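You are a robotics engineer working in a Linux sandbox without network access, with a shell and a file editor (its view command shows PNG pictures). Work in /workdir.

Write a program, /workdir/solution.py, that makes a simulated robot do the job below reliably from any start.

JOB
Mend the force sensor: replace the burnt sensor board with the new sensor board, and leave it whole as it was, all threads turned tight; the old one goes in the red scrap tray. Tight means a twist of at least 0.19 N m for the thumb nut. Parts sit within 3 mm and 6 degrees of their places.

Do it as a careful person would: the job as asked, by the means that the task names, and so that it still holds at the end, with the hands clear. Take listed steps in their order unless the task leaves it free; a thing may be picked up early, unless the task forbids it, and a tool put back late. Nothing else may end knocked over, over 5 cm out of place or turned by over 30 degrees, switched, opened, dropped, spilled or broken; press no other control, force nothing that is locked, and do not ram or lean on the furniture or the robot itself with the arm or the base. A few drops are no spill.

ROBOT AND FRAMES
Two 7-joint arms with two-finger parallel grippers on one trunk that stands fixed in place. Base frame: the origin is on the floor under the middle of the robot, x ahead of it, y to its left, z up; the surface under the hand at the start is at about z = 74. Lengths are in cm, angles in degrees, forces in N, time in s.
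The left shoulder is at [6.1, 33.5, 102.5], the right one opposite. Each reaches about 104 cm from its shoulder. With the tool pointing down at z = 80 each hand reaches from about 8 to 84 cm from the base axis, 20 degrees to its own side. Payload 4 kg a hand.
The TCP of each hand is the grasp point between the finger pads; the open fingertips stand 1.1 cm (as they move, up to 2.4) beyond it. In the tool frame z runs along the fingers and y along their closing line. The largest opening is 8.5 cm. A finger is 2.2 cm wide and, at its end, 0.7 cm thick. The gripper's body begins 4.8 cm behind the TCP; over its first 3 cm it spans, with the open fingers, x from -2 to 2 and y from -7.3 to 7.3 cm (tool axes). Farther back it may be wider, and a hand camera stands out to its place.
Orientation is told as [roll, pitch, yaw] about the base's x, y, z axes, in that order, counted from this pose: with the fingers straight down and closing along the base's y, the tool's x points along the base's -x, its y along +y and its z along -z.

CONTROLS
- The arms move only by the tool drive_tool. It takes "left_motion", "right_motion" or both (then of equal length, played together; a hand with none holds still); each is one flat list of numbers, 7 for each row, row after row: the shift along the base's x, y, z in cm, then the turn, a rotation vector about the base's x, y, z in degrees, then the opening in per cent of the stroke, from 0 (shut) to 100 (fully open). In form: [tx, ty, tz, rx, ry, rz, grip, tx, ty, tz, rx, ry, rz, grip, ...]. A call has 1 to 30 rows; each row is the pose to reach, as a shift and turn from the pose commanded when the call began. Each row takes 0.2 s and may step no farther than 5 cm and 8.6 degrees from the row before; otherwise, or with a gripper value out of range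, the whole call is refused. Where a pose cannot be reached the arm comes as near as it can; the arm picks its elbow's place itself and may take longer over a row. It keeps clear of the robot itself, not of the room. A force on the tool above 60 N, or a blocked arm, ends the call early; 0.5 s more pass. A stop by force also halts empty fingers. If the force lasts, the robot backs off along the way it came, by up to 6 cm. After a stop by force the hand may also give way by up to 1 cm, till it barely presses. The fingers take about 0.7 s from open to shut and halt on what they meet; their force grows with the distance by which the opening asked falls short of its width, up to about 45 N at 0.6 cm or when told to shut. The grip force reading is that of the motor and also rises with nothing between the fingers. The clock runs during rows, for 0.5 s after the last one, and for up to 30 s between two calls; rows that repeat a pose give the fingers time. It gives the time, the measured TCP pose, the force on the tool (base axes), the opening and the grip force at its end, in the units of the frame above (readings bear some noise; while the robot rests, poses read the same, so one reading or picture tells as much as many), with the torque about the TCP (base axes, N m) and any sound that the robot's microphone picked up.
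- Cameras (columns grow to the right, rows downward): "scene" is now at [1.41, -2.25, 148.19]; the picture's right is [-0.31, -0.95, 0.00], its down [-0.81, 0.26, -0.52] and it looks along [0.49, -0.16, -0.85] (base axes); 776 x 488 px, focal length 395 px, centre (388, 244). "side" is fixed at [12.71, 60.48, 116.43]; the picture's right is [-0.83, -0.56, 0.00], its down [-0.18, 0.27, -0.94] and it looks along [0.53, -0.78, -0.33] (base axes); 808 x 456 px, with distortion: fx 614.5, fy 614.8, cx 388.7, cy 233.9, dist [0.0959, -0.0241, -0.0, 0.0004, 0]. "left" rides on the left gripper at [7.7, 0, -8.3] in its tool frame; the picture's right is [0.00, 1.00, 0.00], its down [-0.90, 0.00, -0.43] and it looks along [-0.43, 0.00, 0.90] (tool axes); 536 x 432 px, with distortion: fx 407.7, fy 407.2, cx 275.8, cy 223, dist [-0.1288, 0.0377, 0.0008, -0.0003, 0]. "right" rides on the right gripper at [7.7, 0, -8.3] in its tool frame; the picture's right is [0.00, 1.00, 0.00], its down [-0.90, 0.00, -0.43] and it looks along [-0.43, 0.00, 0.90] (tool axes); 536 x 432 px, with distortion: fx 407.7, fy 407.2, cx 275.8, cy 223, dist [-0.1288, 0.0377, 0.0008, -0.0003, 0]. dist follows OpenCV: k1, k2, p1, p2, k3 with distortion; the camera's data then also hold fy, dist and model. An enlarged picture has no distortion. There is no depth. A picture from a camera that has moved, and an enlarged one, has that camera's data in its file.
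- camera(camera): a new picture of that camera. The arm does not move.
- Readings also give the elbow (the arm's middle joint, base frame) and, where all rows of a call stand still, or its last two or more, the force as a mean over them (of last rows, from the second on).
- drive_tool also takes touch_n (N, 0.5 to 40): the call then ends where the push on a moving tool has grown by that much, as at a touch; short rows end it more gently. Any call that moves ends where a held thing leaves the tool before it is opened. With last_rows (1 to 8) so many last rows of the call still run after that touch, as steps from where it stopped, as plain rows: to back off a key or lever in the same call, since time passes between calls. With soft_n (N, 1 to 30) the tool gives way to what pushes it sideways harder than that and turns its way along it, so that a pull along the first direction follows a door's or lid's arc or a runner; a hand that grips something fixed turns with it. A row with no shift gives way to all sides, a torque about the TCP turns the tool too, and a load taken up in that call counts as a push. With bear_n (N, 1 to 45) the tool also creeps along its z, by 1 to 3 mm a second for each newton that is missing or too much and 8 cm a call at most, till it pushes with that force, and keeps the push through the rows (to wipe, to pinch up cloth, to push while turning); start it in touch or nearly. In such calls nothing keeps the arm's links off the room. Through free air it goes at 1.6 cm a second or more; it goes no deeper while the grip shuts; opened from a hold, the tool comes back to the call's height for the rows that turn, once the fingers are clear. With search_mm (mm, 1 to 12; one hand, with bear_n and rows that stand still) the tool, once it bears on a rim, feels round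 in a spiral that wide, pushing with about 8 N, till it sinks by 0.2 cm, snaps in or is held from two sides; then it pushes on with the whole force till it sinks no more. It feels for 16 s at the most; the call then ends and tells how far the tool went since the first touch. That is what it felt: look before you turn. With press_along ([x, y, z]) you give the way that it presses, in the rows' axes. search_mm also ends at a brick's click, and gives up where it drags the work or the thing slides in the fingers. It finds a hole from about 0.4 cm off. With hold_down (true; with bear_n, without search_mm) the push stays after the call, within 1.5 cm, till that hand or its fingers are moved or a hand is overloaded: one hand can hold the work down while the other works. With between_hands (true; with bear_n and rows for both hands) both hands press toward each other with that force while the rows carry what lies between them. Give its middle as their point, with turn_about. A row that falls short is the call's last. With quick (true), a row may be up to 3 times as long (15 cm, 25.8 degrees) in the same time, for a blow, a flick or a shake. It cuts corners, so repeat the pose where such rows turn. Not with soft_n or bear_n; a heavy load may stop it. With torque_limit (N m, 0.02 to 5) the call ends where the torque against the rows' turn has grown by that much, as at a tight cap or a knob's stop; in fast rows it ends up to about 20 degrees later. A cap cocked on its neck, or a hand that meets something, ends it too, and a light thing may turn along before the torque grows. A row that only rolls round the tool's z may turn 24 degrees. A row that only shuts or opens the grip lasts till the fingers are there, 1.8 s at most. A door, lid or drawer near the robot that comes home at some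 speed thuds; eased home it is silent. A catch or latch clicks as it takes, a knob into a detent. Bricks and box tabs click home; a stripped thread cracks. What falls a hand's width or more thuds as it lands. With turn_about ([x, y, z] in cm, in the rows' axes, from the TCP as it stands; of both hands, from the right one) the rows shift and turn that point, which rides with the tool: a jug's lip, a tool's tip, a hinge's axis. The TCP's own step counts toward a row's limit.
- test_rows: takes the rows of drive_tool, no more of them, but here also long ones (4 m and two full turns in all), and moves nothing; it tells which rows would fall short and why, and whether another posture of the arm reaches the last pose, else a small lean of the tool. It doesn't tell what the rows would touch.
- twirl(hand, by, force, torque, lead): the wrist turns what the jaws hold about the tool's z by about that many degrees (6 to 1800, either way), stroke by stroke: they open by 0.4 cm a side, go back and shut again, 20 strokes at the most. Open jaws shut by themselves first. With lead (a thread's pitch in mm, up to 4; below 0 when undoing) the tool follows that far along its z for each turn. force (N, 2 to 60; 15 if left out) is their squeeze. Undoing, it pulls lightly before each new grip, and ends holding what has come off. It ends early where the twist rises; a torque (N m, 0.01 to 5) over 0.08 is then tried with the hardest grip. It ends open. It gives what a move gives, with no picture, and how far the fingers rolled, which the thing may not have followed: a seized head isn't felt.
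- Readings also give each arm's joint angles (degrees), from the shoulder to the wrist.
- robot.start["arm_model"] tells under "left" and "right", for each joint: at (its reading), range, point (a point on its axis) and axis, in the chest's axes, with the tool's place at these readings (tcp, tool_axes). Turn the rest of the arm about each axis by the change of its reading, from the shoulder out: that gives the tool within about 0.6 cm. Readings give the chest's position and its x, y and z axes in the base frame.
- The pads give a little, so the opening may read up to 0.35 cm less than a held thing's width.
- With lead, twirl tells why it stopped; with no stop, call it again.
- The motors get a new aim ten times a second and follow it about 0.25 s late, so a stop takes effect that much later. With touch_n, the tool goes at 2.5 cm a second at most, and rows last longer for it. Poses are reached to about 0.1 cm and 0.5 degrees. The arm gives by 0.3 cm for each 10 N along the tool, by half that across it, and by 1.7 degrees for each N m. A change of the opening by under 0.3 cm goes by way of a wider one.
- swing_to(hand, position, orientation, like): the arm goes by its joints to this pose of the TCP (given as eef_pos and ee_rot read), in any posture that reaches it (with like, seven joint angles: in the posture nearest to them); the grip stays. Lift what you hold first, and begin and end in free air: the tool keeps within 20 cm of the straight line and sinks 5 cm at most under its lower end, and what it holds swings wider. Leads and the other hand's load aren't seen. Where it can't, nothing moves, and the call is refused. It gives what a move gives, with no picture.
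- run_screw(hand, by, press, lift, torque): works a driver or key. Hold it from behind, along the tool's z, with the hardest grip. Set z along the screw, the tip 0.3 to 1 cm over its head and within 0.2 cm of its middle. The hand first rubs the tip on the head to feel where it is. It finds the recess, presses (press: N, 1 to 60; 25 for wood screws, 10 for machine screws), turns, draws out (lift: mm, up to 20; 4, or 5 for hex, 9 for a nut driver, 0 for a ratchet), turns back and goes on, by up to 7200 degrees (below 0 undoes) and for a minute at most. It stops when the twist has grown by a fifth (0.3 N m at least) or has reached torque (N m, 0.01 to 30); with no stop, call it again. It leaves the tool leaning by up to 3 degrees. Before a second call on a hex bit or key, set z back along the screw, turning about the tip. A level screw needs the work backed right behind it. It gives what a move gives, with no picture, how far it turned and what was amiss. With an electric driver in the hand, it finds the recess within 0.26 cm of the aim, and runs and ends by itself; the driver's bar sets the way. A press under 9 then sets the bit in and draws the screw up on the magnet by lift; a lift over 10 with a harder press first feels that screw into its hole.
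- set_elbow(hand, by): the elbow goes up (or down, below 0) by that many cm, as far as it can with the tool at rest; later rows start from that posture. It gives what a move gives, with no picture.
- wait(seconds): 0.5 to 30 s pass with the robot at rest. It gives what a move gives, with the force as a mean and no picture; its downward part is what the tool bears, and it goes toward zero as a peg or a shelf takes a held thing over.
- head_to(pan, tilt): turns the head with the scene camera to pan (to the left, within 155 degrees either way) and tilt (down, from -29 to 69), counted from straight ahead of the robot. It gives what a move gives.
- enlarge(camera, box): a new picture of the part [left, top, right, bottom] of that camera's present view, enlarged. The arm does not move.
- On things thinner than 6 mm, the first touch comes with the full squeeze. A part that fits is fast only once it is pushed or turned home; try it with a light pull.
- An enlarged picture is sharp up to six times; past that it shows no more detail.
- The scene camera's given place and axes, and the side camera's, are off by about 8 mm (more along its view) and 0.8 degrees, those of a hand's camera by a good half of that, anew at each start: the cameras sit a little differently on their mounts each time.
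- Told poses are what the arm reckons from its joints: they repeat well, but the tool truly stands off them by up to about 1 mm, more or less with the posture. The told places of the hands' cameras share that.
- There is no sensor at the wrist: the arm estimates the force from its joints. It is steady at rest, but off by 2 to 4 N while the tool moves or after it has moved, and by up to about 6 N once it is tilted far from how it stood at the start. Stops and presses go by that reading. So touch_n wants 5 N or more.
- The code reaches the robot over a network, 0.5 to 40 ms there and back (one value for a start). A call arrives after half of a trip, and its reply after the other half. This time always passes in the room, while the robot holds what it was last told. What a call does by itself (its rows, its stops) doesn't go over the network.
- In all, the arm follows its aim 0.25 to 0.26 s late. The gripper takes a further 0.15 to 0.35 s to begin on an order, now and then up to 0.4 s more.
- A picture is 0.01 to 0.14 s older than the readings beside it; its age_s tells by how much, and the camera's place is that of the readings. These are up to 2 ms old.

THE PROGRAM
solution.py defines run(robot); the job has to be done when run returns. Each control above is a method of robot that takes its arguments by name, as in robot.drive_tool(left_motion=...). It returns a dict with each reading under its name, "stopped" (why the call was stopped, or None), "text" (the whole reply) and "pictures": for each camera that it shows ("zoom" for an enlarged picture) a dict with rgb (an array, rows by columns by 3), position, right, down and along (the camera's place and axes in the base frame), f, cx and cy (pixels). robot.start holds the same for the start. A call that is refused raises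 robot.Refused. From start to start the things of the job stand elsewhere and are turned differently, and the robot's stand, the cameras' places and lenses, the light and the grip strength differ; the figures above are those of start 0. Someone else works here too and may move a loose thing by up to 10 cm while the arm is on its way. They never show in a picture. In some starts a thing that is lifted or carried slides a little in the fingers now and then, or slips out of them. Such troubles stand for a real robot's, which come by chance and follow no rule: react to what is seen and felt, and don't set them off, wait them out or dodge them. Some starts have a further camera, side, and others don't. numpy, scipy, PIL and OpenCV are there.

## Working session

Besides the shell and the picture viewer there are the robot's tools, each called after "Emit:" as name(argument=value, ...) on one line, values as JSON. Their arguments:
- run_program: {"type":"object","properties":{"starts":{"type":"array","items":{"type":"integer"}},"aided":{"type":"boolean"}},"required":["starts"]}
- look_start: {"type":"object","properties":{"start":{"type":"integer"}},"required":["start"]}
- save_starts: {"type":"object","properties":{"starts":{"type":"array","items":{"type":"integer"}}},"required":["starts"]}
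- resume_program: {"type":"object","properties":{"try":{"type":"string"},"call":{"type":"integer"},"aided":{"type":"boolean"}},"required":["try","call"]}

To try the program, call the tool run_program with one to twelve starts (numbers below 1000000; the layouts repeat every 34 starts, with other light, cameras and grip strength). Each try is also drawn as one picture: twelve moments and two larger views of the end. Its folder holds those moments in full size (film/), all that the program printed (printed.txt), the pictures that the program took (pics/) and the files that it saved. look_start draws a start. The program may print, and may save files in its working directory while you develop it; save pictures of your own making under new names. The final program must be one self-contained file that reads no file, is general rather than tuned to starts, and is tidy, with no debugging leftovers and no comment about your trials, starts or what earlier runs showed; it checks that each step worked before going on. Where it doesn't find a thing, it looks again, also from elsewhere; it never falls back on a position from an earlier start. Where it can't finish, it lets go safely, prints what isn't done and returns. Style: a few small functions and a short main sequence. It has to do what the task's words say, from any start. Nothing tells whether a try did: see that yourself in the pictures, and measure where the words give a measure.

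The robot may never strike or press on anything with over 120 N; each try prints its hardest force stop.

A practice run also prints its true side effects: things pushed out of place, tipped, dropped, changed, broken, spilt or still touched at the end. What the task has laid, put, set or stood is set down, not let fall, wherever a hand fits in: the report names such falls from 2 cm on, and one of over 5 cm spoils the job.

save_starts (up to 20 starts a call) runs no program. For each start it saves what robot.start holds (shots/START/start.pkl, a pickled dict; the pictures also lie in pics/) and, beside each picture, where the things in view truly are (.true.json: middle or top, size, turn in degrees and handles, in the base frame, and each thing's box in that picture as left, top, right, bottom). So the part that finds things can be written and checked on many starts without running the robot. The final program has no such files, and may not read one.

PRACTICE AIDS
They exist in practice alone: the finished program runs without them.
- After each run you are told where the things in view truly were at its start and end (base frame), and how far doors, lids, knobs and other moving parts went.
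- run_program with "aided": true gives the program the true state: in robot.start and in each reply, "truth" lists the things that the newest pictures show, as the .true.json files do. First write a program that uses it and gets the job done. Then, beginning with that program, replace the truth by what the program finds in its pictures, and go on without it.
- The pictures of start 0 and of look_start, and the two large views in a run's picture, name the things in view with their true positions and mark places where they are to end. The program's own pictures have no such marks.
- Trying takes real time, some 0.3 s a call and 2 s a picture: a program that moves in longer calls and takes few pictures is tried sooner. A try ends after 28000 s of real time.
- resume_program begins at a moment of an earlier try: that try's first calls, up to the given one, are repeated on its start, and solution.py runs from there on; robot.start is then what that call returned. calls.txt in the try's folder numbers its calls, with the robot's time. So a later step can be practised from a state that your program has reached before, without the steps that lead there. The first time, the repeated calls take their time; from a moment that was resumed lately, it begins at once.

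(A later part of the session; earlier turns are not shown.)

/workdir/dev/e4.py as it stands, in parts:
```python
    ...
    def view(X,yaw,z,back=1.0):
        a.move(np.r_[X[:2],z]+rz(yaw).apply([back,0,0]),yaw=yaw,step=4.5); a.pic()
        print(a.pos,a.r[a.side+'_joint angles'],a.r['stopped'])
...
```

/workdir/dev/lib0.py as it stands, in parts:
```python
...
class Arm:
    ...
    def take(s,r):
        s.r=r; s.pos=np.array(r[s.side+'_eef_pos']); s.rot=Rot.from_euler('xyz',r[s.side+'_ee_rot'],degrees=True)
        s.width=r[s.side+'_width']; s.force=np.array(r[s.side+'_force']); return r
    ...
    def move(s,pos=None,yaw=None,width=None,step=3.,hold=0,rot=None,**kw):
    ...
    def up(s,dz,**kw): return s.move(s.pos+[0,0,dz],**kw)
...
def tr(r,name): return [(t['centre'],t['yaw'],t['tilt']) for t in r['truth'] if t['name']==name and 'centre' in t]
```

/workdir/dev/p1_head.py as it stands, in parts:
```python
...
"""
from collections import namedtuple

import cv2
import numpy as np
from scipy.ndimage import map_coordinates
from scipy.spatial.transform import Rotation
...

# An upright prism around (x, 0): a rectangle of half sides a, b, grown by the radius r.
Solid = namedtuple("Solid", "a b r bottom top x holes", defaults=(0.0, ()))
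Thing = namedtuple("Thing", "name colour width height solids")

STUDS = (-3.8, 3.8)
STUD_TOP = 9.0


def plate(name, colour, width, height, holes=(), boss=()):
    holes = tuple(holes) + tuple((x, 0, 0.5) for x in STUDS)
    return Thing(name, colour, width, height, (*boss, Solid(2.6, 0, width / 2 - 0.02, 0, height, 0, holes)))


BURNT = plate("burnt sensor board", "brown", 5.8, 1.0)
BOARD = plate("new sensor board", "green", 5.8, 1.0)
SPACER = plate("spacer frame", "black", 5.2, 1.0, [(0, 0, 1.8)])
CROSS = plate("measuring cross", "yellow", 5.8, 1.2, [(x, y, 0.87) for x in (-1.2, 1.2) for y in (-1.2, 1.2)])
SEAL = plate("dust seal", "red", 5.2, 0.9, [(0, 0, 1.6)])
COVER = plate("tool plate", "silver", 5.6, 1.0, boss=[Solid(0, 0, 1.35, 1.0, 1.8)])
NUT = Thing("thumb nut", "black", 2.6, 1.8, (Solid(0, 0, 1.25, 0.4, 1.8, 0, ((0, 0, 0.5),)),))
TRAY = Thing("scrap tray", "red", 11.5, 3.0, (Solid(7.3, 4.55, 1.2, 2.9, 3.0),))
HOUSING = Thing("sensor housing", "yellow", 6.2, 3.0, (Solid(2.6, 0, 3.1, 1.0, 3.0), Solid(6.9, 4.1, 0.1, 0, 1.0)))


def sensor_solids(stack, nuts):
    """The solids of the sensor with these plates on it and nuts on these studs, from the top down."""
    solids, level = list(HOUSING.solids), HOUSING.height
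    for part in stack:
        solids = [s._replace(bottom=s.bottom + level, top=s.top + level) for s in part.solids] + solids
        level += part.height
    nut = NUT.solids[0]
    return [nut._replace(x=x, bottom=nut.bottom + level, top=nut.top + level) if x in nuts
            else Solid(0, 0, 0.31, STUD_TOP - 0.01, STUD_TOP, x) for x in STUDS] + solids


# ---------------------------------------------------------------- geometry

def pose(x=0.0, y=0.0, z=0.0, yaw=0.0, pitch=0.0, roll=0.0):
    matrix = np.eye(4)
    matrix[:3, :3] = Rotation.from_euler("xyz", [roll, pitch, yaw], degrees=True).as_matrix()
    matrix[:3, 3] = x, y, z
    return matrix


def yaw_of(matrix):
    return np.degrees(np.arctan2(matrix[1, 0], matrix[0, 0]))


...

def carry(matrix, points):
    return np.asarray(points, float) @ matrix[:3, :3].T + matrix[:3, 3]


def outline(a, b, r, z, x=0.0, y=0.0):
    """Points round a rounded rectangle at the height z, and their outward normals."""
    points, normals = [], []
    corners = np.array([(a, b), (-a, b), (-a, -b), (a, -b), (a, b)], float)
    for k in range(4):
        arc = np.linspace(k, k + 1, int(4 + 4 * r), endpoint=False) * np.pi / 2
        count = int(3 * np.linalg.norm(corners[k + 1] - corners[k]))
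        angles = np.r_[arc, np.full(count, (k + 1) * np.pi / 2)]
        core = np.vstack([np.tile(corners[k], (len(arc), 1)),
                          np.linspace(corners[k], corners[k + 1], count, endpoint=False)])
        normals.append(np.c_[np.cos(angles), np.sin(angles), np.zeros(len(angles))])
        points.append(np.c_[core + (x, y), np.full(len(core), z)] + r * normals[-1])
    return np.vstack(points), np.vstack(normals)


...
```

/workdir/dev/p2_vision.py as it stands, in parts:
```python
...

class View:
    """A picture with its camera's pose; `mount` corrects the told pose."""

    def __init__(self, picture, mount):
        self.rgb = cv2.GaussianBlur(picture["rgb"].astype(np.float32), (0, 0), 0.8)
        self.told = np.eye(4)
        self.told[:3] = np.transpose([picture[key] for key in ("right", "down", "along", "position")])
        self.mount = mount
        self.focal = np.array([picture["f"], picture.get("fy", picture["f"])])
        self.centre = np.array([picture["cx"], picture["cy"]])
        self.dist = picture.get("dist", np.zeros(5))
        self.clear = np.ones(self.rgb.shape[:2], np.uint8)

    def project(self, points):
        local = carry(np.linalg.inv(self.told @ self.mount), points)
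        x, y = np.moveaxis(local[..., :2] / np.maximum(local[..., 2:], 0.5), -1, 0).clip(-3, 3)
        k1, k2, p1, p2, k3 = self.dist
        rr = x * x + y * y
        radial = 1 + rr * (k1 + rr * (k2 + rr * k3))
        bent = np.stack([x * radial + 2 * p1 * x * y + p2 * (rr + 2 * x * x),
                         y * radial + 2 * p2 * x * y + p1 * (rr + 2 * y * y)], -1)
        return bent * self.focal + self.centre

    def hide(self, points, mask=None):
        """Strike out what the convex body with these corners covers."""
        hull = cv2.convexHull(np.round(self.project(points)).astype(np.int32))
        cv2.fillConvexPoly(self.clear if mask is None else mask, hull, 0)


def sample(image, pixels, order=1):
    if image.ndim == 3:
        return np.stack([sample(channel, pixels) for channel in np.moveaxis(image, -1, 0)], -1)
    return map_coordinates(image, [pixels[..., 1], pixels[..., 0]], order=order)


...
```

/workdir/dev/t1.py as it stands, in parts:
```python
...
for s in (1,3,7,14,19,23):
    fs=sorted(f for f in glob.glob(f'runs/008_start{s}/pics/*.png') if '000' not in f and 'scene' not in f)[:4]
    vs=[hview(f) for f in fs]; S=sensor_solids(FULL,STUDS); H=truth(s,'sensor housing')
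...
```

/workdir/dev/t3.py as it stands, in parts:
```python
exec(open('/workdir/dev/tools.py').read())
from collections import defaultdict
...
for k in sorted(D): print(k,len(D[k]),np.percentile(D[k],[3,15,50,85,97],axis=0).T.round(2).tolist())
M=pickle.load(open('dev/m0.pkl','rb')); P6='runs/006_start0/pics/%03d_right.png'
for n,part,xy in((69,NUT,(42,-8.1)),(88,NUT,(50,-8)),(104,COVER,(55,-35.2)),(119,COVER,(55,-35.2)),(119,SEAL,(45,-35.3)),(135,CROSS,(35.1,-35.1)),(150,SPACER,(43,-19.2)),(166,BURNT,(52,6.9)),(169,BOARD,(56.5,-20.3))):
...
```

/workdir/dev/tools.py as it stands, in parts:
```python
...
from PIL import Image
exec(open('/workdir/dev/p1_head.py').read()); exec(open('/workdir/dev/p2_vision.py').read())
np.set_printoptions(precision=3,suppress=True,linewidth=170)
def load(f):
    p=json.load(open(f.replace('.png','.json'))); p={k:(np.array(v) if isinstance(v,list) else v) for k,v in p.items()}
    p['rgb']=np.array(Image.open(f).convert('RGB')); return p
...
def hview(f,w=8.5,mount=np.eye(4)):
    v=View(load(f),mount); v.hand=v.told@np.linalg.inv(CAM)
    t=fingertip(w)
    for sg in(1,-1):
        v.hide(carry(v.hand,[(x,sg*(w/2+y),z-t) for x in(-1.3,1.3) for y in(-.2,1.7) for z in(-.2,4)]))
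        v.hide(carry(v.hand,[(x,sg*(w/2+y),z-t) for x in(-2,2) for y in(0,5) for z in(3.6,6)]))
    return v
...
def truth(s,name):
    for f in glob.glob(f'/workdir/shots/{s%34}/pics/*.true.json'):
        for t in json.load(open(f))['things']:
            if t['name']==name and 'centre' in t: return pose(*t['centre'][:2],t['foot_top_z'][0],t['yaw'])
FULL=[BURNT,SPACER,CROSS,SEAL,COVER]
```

Emit:
run_program(starts=[0,4], aided=true)

```text
start 0: the program ran to its end; ended at 99 s after 20 calls; force stops 0; side effects: none; picture: runs/009_start0/film.png
truly, at the start (base frame, cm): new sensor board middle [56.5, -20.3, 74.5], turned 108.0 degrees; spacer frame middle [64.5, -15.0, 78.5], turned -90.0 degrees; measuring cross middle [64.5, -15.0, 79.6], turned -90.0 degrees; dust seal middle [64.5, -15.0, 80.6], turned -90.0 degrees; tool plate middle [64.5, -15.0, 82.0], turned -90.0 degrees; thumb nut middle [64.5, -11.2, 83.0], turned -90.0 degrees; thumb nut middle [64.5, -18.8, 83.0], turned -90.0 degrees; burnt sensor board middle [64.5, -15.0, 77.5], turned -90.0 degrees; red scrap tray top [76.0, 15.0, 74.4], turned -90.0 degrees; sensor housing middle [64.5, -15.0, 78.5], turned -90.0 degrees; tennis ball middle [69.4, -50.8, 77.7], turned -82.0 degrees
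truly, at the end (base frame, cm): new sensor board middle [56.5, -20.3, 74.5], turned 108.0 degrees; spacer frame middle [64.5, -15.0, 78.5], turned -90.0 degrees; measuring cross middle [64.5, -15.0, 79.6], turned -90.0 degrees; dust seal middle [64.5, -15.0, 80.6], turned -90.0 degrees; tool plate middle [64.5, -15.0, 82.0], turned -90.0 degrees; thumb nut middle [64.5, -11.2, 83.0], turned -90.0 degrees; thumb nut middle [64.5, -18.8, 83.0], turned -137.0 degrees; burnt sensor board middle [64.5, -15.0, 77.5], turned -90.0 degrees; red scrap tray top [76.0, 15.0, 74.4], turned -90.0 degrees; sensor housing middle [64.5, -15.0, 78.5], turned -90.0 degrees; leaflet middle [97.7, -24.8, 87.3], turned -96.0 degrees; tennis ball middle [69.4, -50.8, 77.7], turned -82.0 degrees; white dish middle [69.4, -50.8, 75.2], turned -82.0 degrees; red scrap tray middle [76.0, 15.0, 75.5], turned -90.0 degrees
0.12 -94.0 20.0 the twist at the wrist rose to the torque asked for ['fingers rolled: 2.0']
0.19 -116.0 34.8 the twist at the wrist rose to the torque asked for ['fingers rolled: 36.0']
0.25 -118.0 46.8 the twist at the wrist rose to the torque asked for ['fingers rolled: 1.0']
0.32 -121.0 58.7 the twist at the wrist rose to the torque asked for ['fingers rolled: 2.0']
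0.4 -127.0 71.2 the twist at the wrist rose to the torque asked for ['fingers rolled: 1.0']
0.5 -134.0 83.2 the twist at the wrist rose to the torque asked for ['fingers rolled: 2.0']
0.7 -136.0 91.0 None ['fingers rolled: 60.0']
1.2 -137.0 97.4 None ['fingers rolled: 60.0']

start 4: the program ran to its end; ended at 35 s after 40 calls; force stops 0; side effects: none; picture: runs/009_start4/film.png
truly, at the start (base frame, cm): new sensor board middle [54.0, -32.3, 74.5], turned 100.0 degrees; spacer frame middle [59.5, -10.0, 78.5], turned -90.0 degrees; measuring cross middle [59.5, -10.0, 79.6], turned -90.0 degrees; dust seal middle [59.5, -10.0, 80.6], turned -90.0 degrees; tool plate middle [59.5, -10.0, 82.0], turned -90.0 degrees; thumb nut middle [59.5, -6.2, 83.0], turned -90.0 degrees; thumb nut middle [59.5, -13.8, 83.0], turned -90.0 degrees; burnt sensor board middle [59.5, -10.0, 77.5], turned -90.0 degrees; red scrap tray top [71.0, 20.0, 74.4], turned -90.0 degrees; red scrap tray middle [71.0, 20.0, 75.5], turned -90.0 degrees; sensor housing middle [59.5, -10.0, 78.5], turned -90.0 degrees; tennis ball middle [62.6, -49.3, 77.7], turned -66.0 degrees; white dish middle [62.6, -49.3, 75.2], turned -66.0 degrees; leaflet middle [82.5, -14.2, 87.3], turned -88.0 degrees
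truly, at the end (base frame, cm): new sensor board middle [54.0, -32.3, 74.5], turned 100.0 degrees; spacer frame middle [59.5, -10.0, 78.5], turned -90.0 degrees; measuring cross middle [59.5, -10.0, 79.6], turned -90.0 degrees; dust seal middle [59.5, -10.0, 80.6], turned -90.0 degrees; tool plate middle [59.5, -10.0, 82.0], turned -90.0 degrees; thumb nut middle [59.5, -6.2, 83.0], turned -90.0 degrees; thumb nut middle [59.5, -13.8, 83.0], turned -109.0 degrees; burnt sensor board middle [59.5, -10.0, 77.5], turned -90.0 degrees; red scrap tray top [71.0, 20.0, 74.4], turned -90.0 degrees; sensor housing middle [59.5, -10.0, 78.5], turned -90.0 degrees; leaflet middle [82.5, -14.2, 87.3], turned -88.0 degrees; tennis ball middle [62.6, -49.3, 77.7], turned -66.0 degrees; red scrap tray middle [71.0, 20.0, 75.5], turned -90.0 degrees; white dish middle [62.6, -49.3, 75.2], turned -66.0 degrees
-90 -90.1 -90.0 0.09 2.59 []
-84 -83.9 -84.0 0.16 2.59 []
-78 -78.0 -78.0 0.09 2.59 []
-70 -70.0 -70.0 0.14 2.59 []
-76 -75.6 -76.0 0.08 2.59 []
-82 -82.3 -82.0 0.11 2.59 []
-86 -85.8 -86.0 0.09 2.59 []
-90 -89.8 -90.0 0.1 2.59 []
-93 -93.3 -93.0 0.08 2.59 []
-96 -95.7 -96.0 0.12 2.59 []
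-99 -99.1 -99.0 0.24 2.59 []
-102 -102.1 -102.0 0.24 2.59 []
-105 -104.9 -104.0 0.07 2.59 []
-108 -108.0 -107.0 0.05 2.59 []
-112 -111.9 -109.0 0.2 2.59 []
-116 -116.2 -109.0 0.14 2.56 []
-120 -120.3 -109.0 0.03 2.52 []
```

```bash
cd /workdir && cat > dev/e5.py <<'E'
def run(robot):
    a=Arm(robot,'right'); N=min(tr(robot.start,'thumb nut'),key=lambda t:t[0][1])[0]
    nut=lambda: min(tr(robot.camera(camera='right'),'thumb nut'),key=lambda t:t[0][1])[1]
    Arm(robot,'left').move([36,46,102],yaw=90)
    a.move([*N[:2],90],yaw=-90,width=4); a.move([*N[:2],85.45],step=1)
    if N[1]<-17:
        for T in (.12,.19,.25,.32,.4,.5):
            n=nut(); a.move([*N[:2],85.45],yaw=n-22.5,width=4); a.move(width=0); a.move(yaw=-40-22.5); a.move(width=4)
            r=a.take(robot.twirl(hand='right',by=300,lead=1.25,torque=T)); print(T,nut(),r['time_s'],r['stopped'],[l for l in r['text'].split('\n') if 'sound' in l or 'roll' in l or 'crack' in l or 'strokes' in l])
    else:
        a.move(yaw=-112.5); a.move(width=0,hold=4)
        for T in (.1,.15,.2,.2,.25,.3,.3,.4,.5,.6):
            a.move(yaw=-70-22.5,hold=2)
            r=a.take(robot.drive_tool(right_motion=[v for k in range(1,31) for v in (0,0,0,0,0,-2.2*k,0)],torque_limit=T))
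            print(T,r['right_ee_rot'][2]+22.5,nut(),r['right_ft_torque'][2],a.width,(r['stopped'] or '')[:18])
        a.move(width=4,hold=3)
    a.up(5)
E
cat dev/lib0.py dev/e5.py > solution.py
```

```text
(no output)
```

Emit:
run_program(starts=[0,4], aided=true)

```text
start 0: the program ran to its end; ended at 137 s after 46 calls; force stops 0; side effects: none; picture: runs/010_start0/film.png
truly, at the start (base frame, cm): new sensor board middle [56.5, -20.3, 74.5], turned 108.0 degrees; spacer frame middle [64.5, -15.0, 78.5], turned -90.0 degrees; measuring cross middle [64.5, -15.0, 79.6], turned -90.0 degrees; dust seal middle [64.5, -15.0, 80.6], turned -90.0 degrees; tool plate middle [64.5, -15.0, 82.0], turned -90.0 degrees; thumb nut middle [64.5, -11.2, 83.0], turned -90.0 degrees; thumb nut middle [64.5, -18.8, 83.0], turned -90.0 degrees; burnt sensor board middle [64.5, -15.0, 77.5], turned -90.0 degrees; red scrap tray top [76.0, 15.0, 74.4], turned -90.0 degrees; sensor housing middle [64.5, -15.0, 78.5], turned -90.0 degrees; tennis ball middle [69.4, -50.8, 77.7], turned -82.0 degrees
truly, at the end (base frame, cm): new sensor board middle [56.5, -20.3, 74.5], turned 108.0 degrees; spacer frame middle [64.5, -15.0, 78.5], turned -90.0 degrees; measuring cross middle [64.5, -15.0, 79.6], turned -90.0 degrees; dust seal middle [64.5, -15.0, 80.6], turned -90.0 degrees; tool plate middle [64.5, -15.0, 82.0], turned -90.0 degrees; thumb nut middle [64.5, -11.2, 83.0], turned -90.0 degrees; thumb nut middle [64.5, -18.8, 83.0], turned -136.0 degrees; burnt sensor board middle [64.5, -15.0, 77.5], turned -90.0 degrees; red scrap tray top [76.0, 15.0, 74.4], turned -90.0 degrees; sensor housing middle [64.5, -15.0, 78.5], turned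 -90.0 degrees; leaflet middle [97.7, -24.8, 87.3], turned -96.0 degrees; tennis ball middle [69.4, -50.8, 77.7], turned -82.0 degrees; white dish middle [69.4, -50.8, 75.2], turned -82.0 degrees; red scrap tray middle [76.0, 15.0, 75.5], turned -90.0 degrees
0.12 -88.0 29.3 the twist at the wrist rose to the torque asked for ['fingers rolled: 48.0', 'strokes: 2']
0.19 -115.0 50.3 the twist at the wrist rose to the torque asked for ['fingers rolled: 73.0', 'strokes: 3']
0.25 -120.0 70.7 the twist at the wrist rose to the torque asked for ['fingers rolled: 73.0', 'strokes: 3']
0.32 -126.0 91.2 the twist at the wrist rose to the torque asked for ['fingers rolled: 73.0', 'strokes: 3']
0.4 -136.0 112.4 the twist at the wrist rose to the torque asked for ['fingers rolled: 73.0', 'strokes: 3']
0.5 -136.0 135.9 the twist at the wrist rose to the torque asked for ['fingers rolled: 111.0', 'strokes: 3']

start 4: the program ran to its end; ended at 75 s after 37 calls; force stops 0; side effects: none; picture: runs/010_start4/film.png
truly, at the start (base frame, cm): new sensor board middle [54.0, -32.3, 74.5], turned 100.0 degrees; spacer frame middle [59.5, -10.0, 78.5], turned -90.0 degrees; measuring cross middle [59.5, -10.0, 79.6], turned -90.0 degrees; dust seal middle [59.5, -10.0, 80.6], turned -90.0 degrees; tool plate middle [59.5, -10.0, 82.0], turned -90.0 degrees; thumb nut middle [59.5, -6.2, 83.0], turned -90.0 degrees; thumb nut middle [59.5, -13.8, 83.0], turned -90.0 degrees; burnt sensor board middle [59.5, -10.0, 77.5], turned -90.0 degrees; red scrap tray top [71.0, 20.0, 74.4], turned -90.0 degrees; red scrap tray middle [71.0, 20.0, 75.5], turned -90.0 degrees; sensor housing middle [59.5, -10.0, 78.5], turned -90.0 degrees; tennis ball middle [62.6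, -49.3, 77.7], turned -66.0 degrees; white dish middle [62.6, -49.3, 75.2], turned -66.0 degrees; leaflet middle [82.5, -14.2, 87.3], turned -88.0 degrees
truly, at the end (base frame, cm): new sensor board middle [54.0, -32.3, 74.5], turned 100.0 degrees; spacer frame middle [59.5, -10.0, 78.5], turned -90.0 degrees; measuring cross middle [59.5, -10.0, 79.6], turned -90.0 degrees; dust seal middle [59.5, -10.0, 80.6], turned -90.0 degrees; tool plate middle [59.5, -10.0, 82.0], turned -90.0 degrees; thumb nut middle [59.5, -6.2, 83.0], turned -90.0 degrees; thumb nut middle [59.5, -13.8, 83.0], turned -131.0 degrees; burnt sensor board middle [59.5, -10.0, 77.5], turned -90.0 degrees; red scrap tray top [71.0, 20.0, 74.4], turned -90.0 degrees; sensor housing middle [59.5, -10.0, 78.5], turned -90.0 degrees; leaflet middle [82.5, -14.2, 87.3], turned -88.0 degrees; tennis ball middle [62.6, -49.3, 77.7], turned -66.0 degrees; red scrap tray middle [71.0, 20.0, 75.5], turned -90.0 degrees; white dish middle [62.6, -49.3, 75.2], turned -66.0 degrees
0.1 -71.0 -71.0 0.11 2.4 stopped in row 2 (
0.15 -74.1 -74.0 0.07 2.4 stopped in row 3 (
0.2 -78.1 -78.0 0.04 2.4 stopped in row 5 (
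0.2 -98.6 -99.0 0.03 2.4 stopped in row 14 
0.25 -91.2 -91.0 0.08 2.4 stopped in row 11 
0.3 -93.4 -93.0 0.04 2.4 stopped in row 12 
0.3 -118.19999999999999 -118.0 -0.28 2.4 stopped in row 24 
0.4 -113.69999999999999 -113.0 0.1 2.4 stopped in row 21 
0.5 -120.19999999999999 -119.0 0.16 2.4 stopped in row 24 
0.6 -133.5 -131.0 0.08 2.44 stopped in row 30
```

```bash
cd /workdir && python3 - <<'E'
s=open('dev/p1_head.py').read()
a=s.index('# An upright prism'); b=s.index('def sensor_solids')
s=s[:a]+'''# An upright prism around (x, 0): a rectangle of half sides a, b, grown by the radius r.
Solid = namedtuple("Solid", "colour a b r bottom top x holes", defaults=(0.0, ()))
Thing = namedtuple("Thing", "name width height solids")

STUDS = (-3.8, 3.8)
STUD_TOP = 9.0
PITCH = 0.125
THREAD_DEGREES = 2260


def plate(name, colour, width, height, holes=(), boss=()):
    holes = tuple(holes) + tuple((x, 0, 0.5) for x in STUDS)
    return Thing(name, width, height, (*boss, Solid(colour, 2.6, 0, width / 2 - 0.02, 0, height, 0, holes)))


BURNT = plate("burnt sensor board", "brown", 5.8, 1.0)
BOARD = plate("new sensor board", "green", 5.8, 1.0)
SPACER = plate("spacer frame", "black", 5.2, 1.0, [(0, 0, 1.82)])
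CROSS = plate("measuring cross", "yellow", 5.8, 1.2, [(x, y, 0.87) for x in (-1.2, 1.2) for y in (-1.2, 1.2)])
SEAL = plate("dust seal", "red", 5.2, 0.9, [(0, 0, 1.62)])
COVER = plate("tool plate", "silver", 5.6, 1.0, boss=[Solid("silver", 0, 0, 1.35, 1.0, 1.8)])
KNURL = Solid("black", 0, 0, 1.25, 0.4, 1.8, 0, ((0, 0, 0.5),))
NUTS = {Thing(f"{which} thumb nut", 2.6, 1.8, (KNURL,)): x for which, x in zip(("first", "second"), STUDS)}
TRAY = Thing("scrap tray", 11.5, 3.0, (Solid("red", 7.3, 4.55, 1.2, 2.99, 3.0),))
HOUSING = Thing("sensor housing", 6.2, 3.0, (Solid("yellow", 2.6, 0, 3.08, 1, 3), Solid("black", 6.9, 4.1, 0.1, 0, 1)))


def raised(solid, by, x=0.0):
    return solid._replace(bottom=solid.bottom + by, top=solid.top + by, x=x)


def level_of(parts):
    """The height of the housing with these parts on it."""
    return HOUSING.height + sum(part.height for part in parts if part not in NUTS)


def sensor_solids(parts):
    """The solids of the housing with these parts on it, from the top down."""
    solids = list(HOUSING.solids)
    for k, part in enumerate(parts):
        if part not in NUTS:
            solids = [raised(solid, level_of(parts[:k])) for solid in part.solids] + solids
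    return [raised(KNURL, level_of(parts), x) if nut in parts else Solid("silver", 0, 0, 0.3, STUD_TOP, STUD_TOP, x)
            for nut, x in NUTS.items()] + solids


'''+s[s.index('# ---------------------------------------------------------------- geometry'):]
s=s.replace('from collections import namedtuple\n','from collections import namedtuple\nfrom functools import cached_property, lru_cache\nfrom itertools import product\n')
s=s.replace('from scipy.ndimage import map_coordinates','from numpy.linalg import inv, norm\nfrom scipy.ndimage import map_coordinates')
s=s.replace('def outline(','@lru_cache(maxsize=None)\ndef outline(').replace('np.linalg.norm','norm')
s=s.replace('''def carry(''','''def wrap(angle):
    return (angle + 180) % 360 - 180


def apart(one, other):
    """The level distance between two poses."""
    return norm(one[:2, 3] - other[:2, 3])


def at_height(matrix, z):
    return pose(z=z - matrix[2, 3]) @ matrix


def upright(matrix):
    return pose(*matrix[:3, 3], yaw_of(matrix))


def carry(''')
s=s.replace('carry(','moved(')
open('dev/p1_head.py','w').write(s)
s=open('dev/p2_vision.py').read()
s=s.replace('np.linalg.norm','norm').replace('np.linalg.inv','inv').replace('carry(','moved(')
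s=s.replace('''

def sample(''','''
    @cached_property
    def colours(self):
        """A mask for each colour, with the light judged by the blue table."""
        logs = np.log(self.rgb + 4)
        red, blue, light = logs[..., 0] - logs[..., 1], logs[..., 2] - logs[..., 1], self.rgb.mean(2) / 110
        table = (blue - red > 0.27) & (blue > 0.1) & (light > 0.4)
        if table.mean() > 0.03:
            red, blue = red - np.median(red[table]) - 0.2, blue - np.median(blue[table]) + 0.25
            light /= np.median(light[table])
        table = (blue - red > 0.25) & (blue > 0.08) & (light > 0.3)
        grey = ~table & (np.abs(red) < 0.2) & (blue > -0.2)
        masks = dict(table=table, black=grey & (light < 0.72), silver=grey & (light > 0.55),
                     green=(red < -0.25) & (blue < -0.08), red=(red > 0.6) & (blue > -0.45),
                     yellow=(red > -0.05) & (red < 0.6) & (blue < -0.45),
                     brown=(red > 0.13) & (red < 0.6) & (blue > -0.55) & (blue < -0.08) & (light < 0.9))
        return {name: (mask * self.clear).astype(np.float32) for name, mask in masks.items()}

    def from_above(self, colour, z):
        """The mask of a colour on the MAP at the height z."""
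        return sample(self.colours[colour], self.project(np.dstack([MAP, np.full(MAP.shape[:2], z)])))


def sample(''',1)
s=s.replace('''class View:''','''CELL = 0.3
MAP = np.dstack(np.meshgrid(np.arange(15, 100, CELL), np.arange(-65, 65, CELL)))


class View:''')
s+='''def colour_share(view, solid, place):
    """How much of the solid's top face, as far as it is in view, has the right colour."""
    pixels = view.project(moved(place, outline(solid.a, solid.b, solid.r - 0.35, solid.top, solid.x)[0]))
    return sample(view.colours[solid.colour], pixels).sum() / max(sample(view.clear, pixels, 0).sum(), 10)


def templates(solid, yaw):
    """Weights on the MAP's cells for a solid's face and for the band around it."""
    half = int((abs(solid.x) + np.hypot(solid.a, solid.b) + solid.r + 1.5) / CELL)
    u, v = np.meshgrid(*2 * [np.arange(-half, half + 1) * CELL])
    c, s = np.cos(np.radians(yaw)), np.sin(np.radians(yaw))
    x, y = c * u + s * v - solid.x, c * v - s * u
    outside = np.hypot(np.maximum(np.abs(x) - solid.a, 0), np.maximum(np.abs(y) - solid.b, 0)) - solid.r
    face, band = outside < 0, (outside > 0.2) & (outside < 1.3)
    for hx, hy, r in solid.holes:
        face &= np.hypot(x - hx, y - hy) > r
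    return face / face.sum(), band / band.sum()


def candidates(view, solids, z, near=None, least=0.3):
    """Level poses at the height z where the picture has the solids' colours and shapes, the best first."""
    yaws = range(0, 180, 10) if any(s.a for s in solids) else [0 if near is None else yaw_of(near)]
    scores = np.zeros((len(yaws), *MAP.shape[:2]), np.float32)
    for solid in solids:
        own, table = (view.from_above(colour, z + solid.top) for colour in (solid.colour, "table"))
        for score, yaw in zip(scores, yaws):
            face, band = templates(solid, yaw)
            inside, around = cv2.filter2D(own - table / 2, -1, face), cv2.filter2D(table / 2 - own, -1, band)
            score += inside.clip(0) * (1 + around) / 1.5 / len(solids)
    best, found = scores.max(0), []
    best[best < least] = 0
    if near is not None:
        best /= 1 + norm(MAP - near[:2, 3], axis=2) / 20
    while best.max() > 0 and len(found) < 4:
        cell = np.unravel_index(best.argmax(), best.shape)
        found.append(pose(*MAP[cell], z, yaws[scores[:, cell[0], cell[1]].argmax()]))
        best[norm(MAP - MAP[cell], axis=2) < 1.5 * (solids[-1].a + solids[-1].r)] = 0
    return found


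'''
open('dev/p2_vision.py','w').write(s)
s=open('dev/tools.py').read().replace('carry(','moved(').replace('FULL=[BURNT,SPACER,CROSS,SEAL,COVER]','FULL=[BURNT,SPACER,CROSS,SEAL,COVER,*NUTS]; NUT=list(NUTS)[0]')
open('dev/tools.py','w').write(s)
E
cat > dev/t4.py <<'E'
exec(open('/workdir/dev/tools.py').read())
S=sensor_solids(FULL); LOOK=[S[0],S[1],S[3],S[-1]]
def top(v,solids,T,least=0.1):
    # score of best by bisection on least
    c=candidates(v,solids,74,least=least)
    if not c: return 'none'
    d=inv(T)@c[0]; return f'{apart(T,c[0]):.1f}/{(yaw_of(d)+90)%180-90:.0f} n{len(c)}'
import types
src=open('dev/p2_vision.py').read(); src=src[src.index('def candidates'):].replace("found.append(","SC.append(round(float(best[cell]),2)); found.append(")
SC=[]; exec(src)
def rep(v,solids,T):
    SC.clear(); r=top(v,solids,T); return f'{r} {SC[:2]}'
for s in (1,3,7,14,19,23):
    v=View(load(f'runs/008_start{s}/pics/003_scene.png'),np.eye(4)); H=truth(s,'sensor housing'); B=truth(s,'new sensor board')
    t=time.time(); print(s,'sensor',rep(v,LOOK,H),round(time.time()-t,1),'board',rep(v,BOARD.solids,B),'tray',rep(v,TRAY.solids,H@pose(-30,11.5)))
    print('    false:',[ (p.name[:6],rep(v,p.solids,H)[-12:]) for p in (NUT,SPACER,CROSS,SEAL,COVER,BURNT)])
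    fs=sorted(f for f in glob.glob(f'runs/008_start{s}/pics/*.png') if '000' not in f and 'scene' not in f)
    print('    hand',[rep(hview(f),LOOK,H) for f in (fs[0],fs[3])],rep(hview(fs[4]),BOARD.solids,B))
M=pickle.load(open('dev/m0.pkl','rb')); P6='runs/006_start0/pics/%03d_right.png'
for n,part,xy in((69,NUT,(42,-8.1)),(88,NUT,(50,-8)),(104,COVER,(55,-35.2)),(119,COVER,(55,-35.2)),(119,SEAL,(45,-35.3)),(135,CROSS,(35.1,-35.1)),(150,SPACER,(43,-19.2)),(166,BURNT,(52,6.9))):
    print(part.name,rep(hview(P6%n,part.width+1.5,M),part.solids,pose(*xy,74,-90)))
E
python3 dev/t4.py
```

```text
1 sensor 2.0/0 n4 [0.48, 0.38] 1.1 board 1.7/-2 n1 [0.93] tray 3.9/0 n1 [0.62]
    false: [('first ', ' [0.61, 0.6]'), ('spacer', '[0.39, 0.38]'), ('measur', '[0.44, 0.44]'), ('dust s', '[0.45, 0.44]'), ('tool p', ' [0.4, 0.37]'), ('burnt ', '[0.39, 0.31]')]
    hand ['0.6/0 n4 [0.52, 0.13]', '0.6/0 n1 [0.49]'] 0.3/-2 n1 [0.87]
3 sensor 1.1/0 n4 [0.56, 0.27] 1.1 board 0.4/0 n1 [0.9] tray 1.3/0 n1 [0.63]
    false: [('first ', '[0.69, 0.67]'), ('spacer', '[0.61, 0.56]'), ('measur', '[0.33, 0.33]'), ('dust s', '[0.46, 0.45]'), ('tool p', '[0.39, 0.36]'), ('burnt ', '[0.39, 0.32]')]
    hand ['0.4/0 n3 [0.49, 0.12]', '0.1/0 n1 [0.49]'] 0.4/0 n1 [0.85]
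7 sensor 2.1/0 n4 [0.53, 0.45] 1.2 board 2.2/0 n1 [0.9] tray 3.7/0 n1 [0.59]
    false: [('first ', '[0.66, 0.63]'), ('spacer', '[0.41, 0.41]'), ('measur', '[0.41, 0.29]'), ('dust s', '[0.44, 0.44]'), ('tool p', '[0.37, 0.37]'), ('burnt ', '4 [0.4, 0.3]')]
    hand ['0.4/0 n4 [0.52, 0.19]', '0.4/0 n1 [0.53]'] 0.3/0 n1 [0.9]
14 sensor 0.6/0 n4 [0.47, 0.39] 1.1 board 0.4/-3 n1 [0.47] tray 0.5/0 n1 [0.6]
    false: [('first ', '[0.62, 0.58]'), ('spacer', '[0.43, 0.39]'), ('measur', '[0.47, 0.35]'), ('dust s', '[0.44, 0.44]'), ('tool p', ' [0.4, 0.38]'), ('burnt ', '[0.39, 0.31]')]
    hand ['0.6/0 n4 [0.53, 0.21]', '0.6/0 n1 [0.51]'] 0.6/-3 n1 [0.84]
19 sensor 0.9/0 n4 [0.48, 0.39] 1.0 board 1.4/-3 n1 [0.43] tray 1.4/0 n1 [0.58]
    false: [('first ', '[0.62, 0.61]'), ('spacer', ' [0.45, 0.4]'), ('measur', '[0.44, 0.36]'), ('dust s', '[0.44, 0.43]'), ('tool p', '[0.38, 0.37]'), ('burnt ', ' [0.38, 0.3]')]
    hand ['0.2/0 n4 [0.52, 0.21]', '0.1/0 n1 [0.51]'] 0.1/-3 n1 [0.87]
23 sensor 1.6/0 n4 [0.55, 0.47] 1.1 board 1.8/4 n1 [0.92] tray 1.8/0 n1 [0.63]
    false: [('first ', '[0.62, 0.61]'), ('spacer', '[0.46, 0.43]'), ('measur', ' [0.39, 0.1]'), ('dust s', '[0.46, 0.45]'), ('tool p', ' [0.4, 0.34]'), ('burnt ', '[0.39, 0.31]')]
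    hand ['0.2/0 n3 [0.53, 0.14]', '0.2/0 n1 [0.51]'] 0.4/4 n1 [0.87]
first thumb nut 0.1/-90 n2 [0.85, 0.23]
first thumb nut 8.0/-90 n4 [0.92, 0.78]
tool plate 0.1/0 n1 [0.49]
tool plate 0.1/0 n1 [0.42]
dust seal 0.0/0 n1 [0.97]
measuring cross 0.1/0 n1 [0.97]
spacer frame 0.1/0 n1 [0.93]
burnt sensor board 0.1/0 n1 [0.72]
```

```bash
cd /workdir && python3 - <<'E'
s=open('dev/p2_vision.py').read()
s=s.replace("scores = np.zeros((len(yaws)","scores = np.ones((len(yaws)").replace("score += inside.clip(0) * (1 + around) / 1.5 / len(solids)","score *= (inside.clip(0) * (1 + around).clip(0) / 1.5) ** (1 / len(solids))")
s=s.replace("return {name: (mask * self.clear).astype(np.float32) for","return {name: mask.astype(np.float32) for")
s=s.replace("return sample(self.colours[colour], self.project(np.dstack([MAP, np.full(MAP.shape[:2], z)])))","return sample(self.colours[colour] * self.clear, self.project(np.dstack([MAP, np.full(MAP.shape[:2], z)])))")
s=s.replace('''    return sample(view.colours[solid.colour], pixels).sum() / max(sample(view.clear, pixels, 0).sum(), 10)''','''    shown = sample(view.clear, pixels, 0)
    return sample(view.colours[solid.colour], pixels) @ shown / max(shown.sum(), 10)''')
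s=s.replace('''    def from_above(''','''    def keep_to_table(self):
        """Strike out all that lies beyond the table's edges."""
        table = cv2.morphologyEx(self.colours["table"].astype(np.uint8), cv2.MORPH_OPEN, np.ones((9, 9), np.uint8))
        patches = [c for c in cv2.findContours(table, cv2.RETR_EXTERNAL, cv2.CHAIN_APPROX_SIMPLE)[0]
                   if cv2.contourArea(c) > 0.05 * table.sum()]
        if patches:
            self.clear &= cv2.fillConvexPoly(0 * table, cv2.convexHull(np.vstack(patches)), 1)

    def from_above(''')
open('dev/p2_vision.py','w').write(s)
s=open('dev/t4.py').read().replace("H=truth(s,'sensor housing');","v.keep_to_table(); H=truth(s,'sensor housing');").replace("p.solids","p.solids[-1:]").replace("part.solids,","part.solids[-1:],")
open('dev/t4.py','w').write(s)
E
python3 dev/t4.py | grep -v hand
```

```text
1 sensor 2.0/0 n1 [0.44] 1.2 board 1.7/-2 n1 [0.93] tray 3.9/0 n1 [0.62]
    false: [('first ', ' [0.61, 0.6]'), ('spacer', ' [0.32, 0.3]'), ('measur', '[0.44, 0.44]'), ('dust s', '[0.45, 0.44]'), ('tool p', '[0.59, 0.51]'), ('burnt ', '[0.28, 0.22]')]
3 sensor 1.1/0 n2 [0.51, 0.11] 1.2 board 0.4/0 n1 [0.9] tray 1.3/0 n1 [0.63]
    false: [('first ', '[0.69, 0.67]'), ('spacer', '[0.31, 0.29]'), ('measur', '[0.33, 0.33]'), ('dust s', '[0.46, 0.45]'), ('tool p', ' [0.54, 0.5]'), ('burnt ', ' [0.22, 0.1]')]
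7 sensor 2.1/0 n1 [0.49] 1.2 board 2.2/0 n1 [0.9] tray 3.7/0 n1 [0.59]
    false: [('first ', '[0.66, 0.63]'), ('spacer', '[0.34, 0.28]'), ('measur', '[0.41, 0.29]'), ('dust s', '[0.44, 0.44]'), ('tool p', ' [0.57, 0.5]'), ('burnt ', '[0.26, 0.11]')]
14 sensor 0.6/0 n1 [0.42] 1.2 board 0.4/-3 n1 [0.47] tray 0.5/0 n1 [0.6]
    false: [('first ', '[0.62, 0.58]'), ('spacer', ' [0.31, 0.3]'), ('measur', '[0.47, 0.35]'), ('dust s', '[0.44, 0.44]'), ('tool p', '[0.58, 0.49]'), ('burnt ', ' [0.29, 0.1]')]
19 sensor 0.8/0 n1 [0.43] 1.2 board 1.4/-3 n1 [0.43] tray 1.4/0 n1 [0.58]
    false: [('first ', '[0.62, 0.61]'), ('spacer', '[0.28, 0.27]'), ('measur', '[0.44, 0.36]'), ('dust s', '[0.44, 0.43]'), ('tool p', '[0.57, 0.47]'), ('burnt ', '[0.29, 0.12]')]
23 sensor 1.6/0 n2 [0.51, 0.12] 1.3 board 1.8/4 n1 [0.92] tray 1.8/0 n1 [0.63]
    false: [('first ', '[0.62, 0.61]'), ('spacer', '[0.36, 0.34]'), ('measur', ' [0.39, 0.1]'), ('dust s', '[0.46, 0.45]'), ('tool p', '[0.49, 0.47]'), ('burnt ', '[0.23, 0.11]')]
first thumb nut 0.1/-90 n2 [0.85, 0.23]
first thumb nut 8.0/-90 n4 [0.92, 0.78]
tool plate 0.1/0 n1 [0.97]
tool plate 0.1/0 n1 [0.77]
dust seal 0.0/0 n1 [0.97]
measuring cross 0.1/0 n1 [0.97]
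spacer frame 0.1/0 n1 [0.93]
burnt sensor board 0.1/0 n1 [0.72]
```

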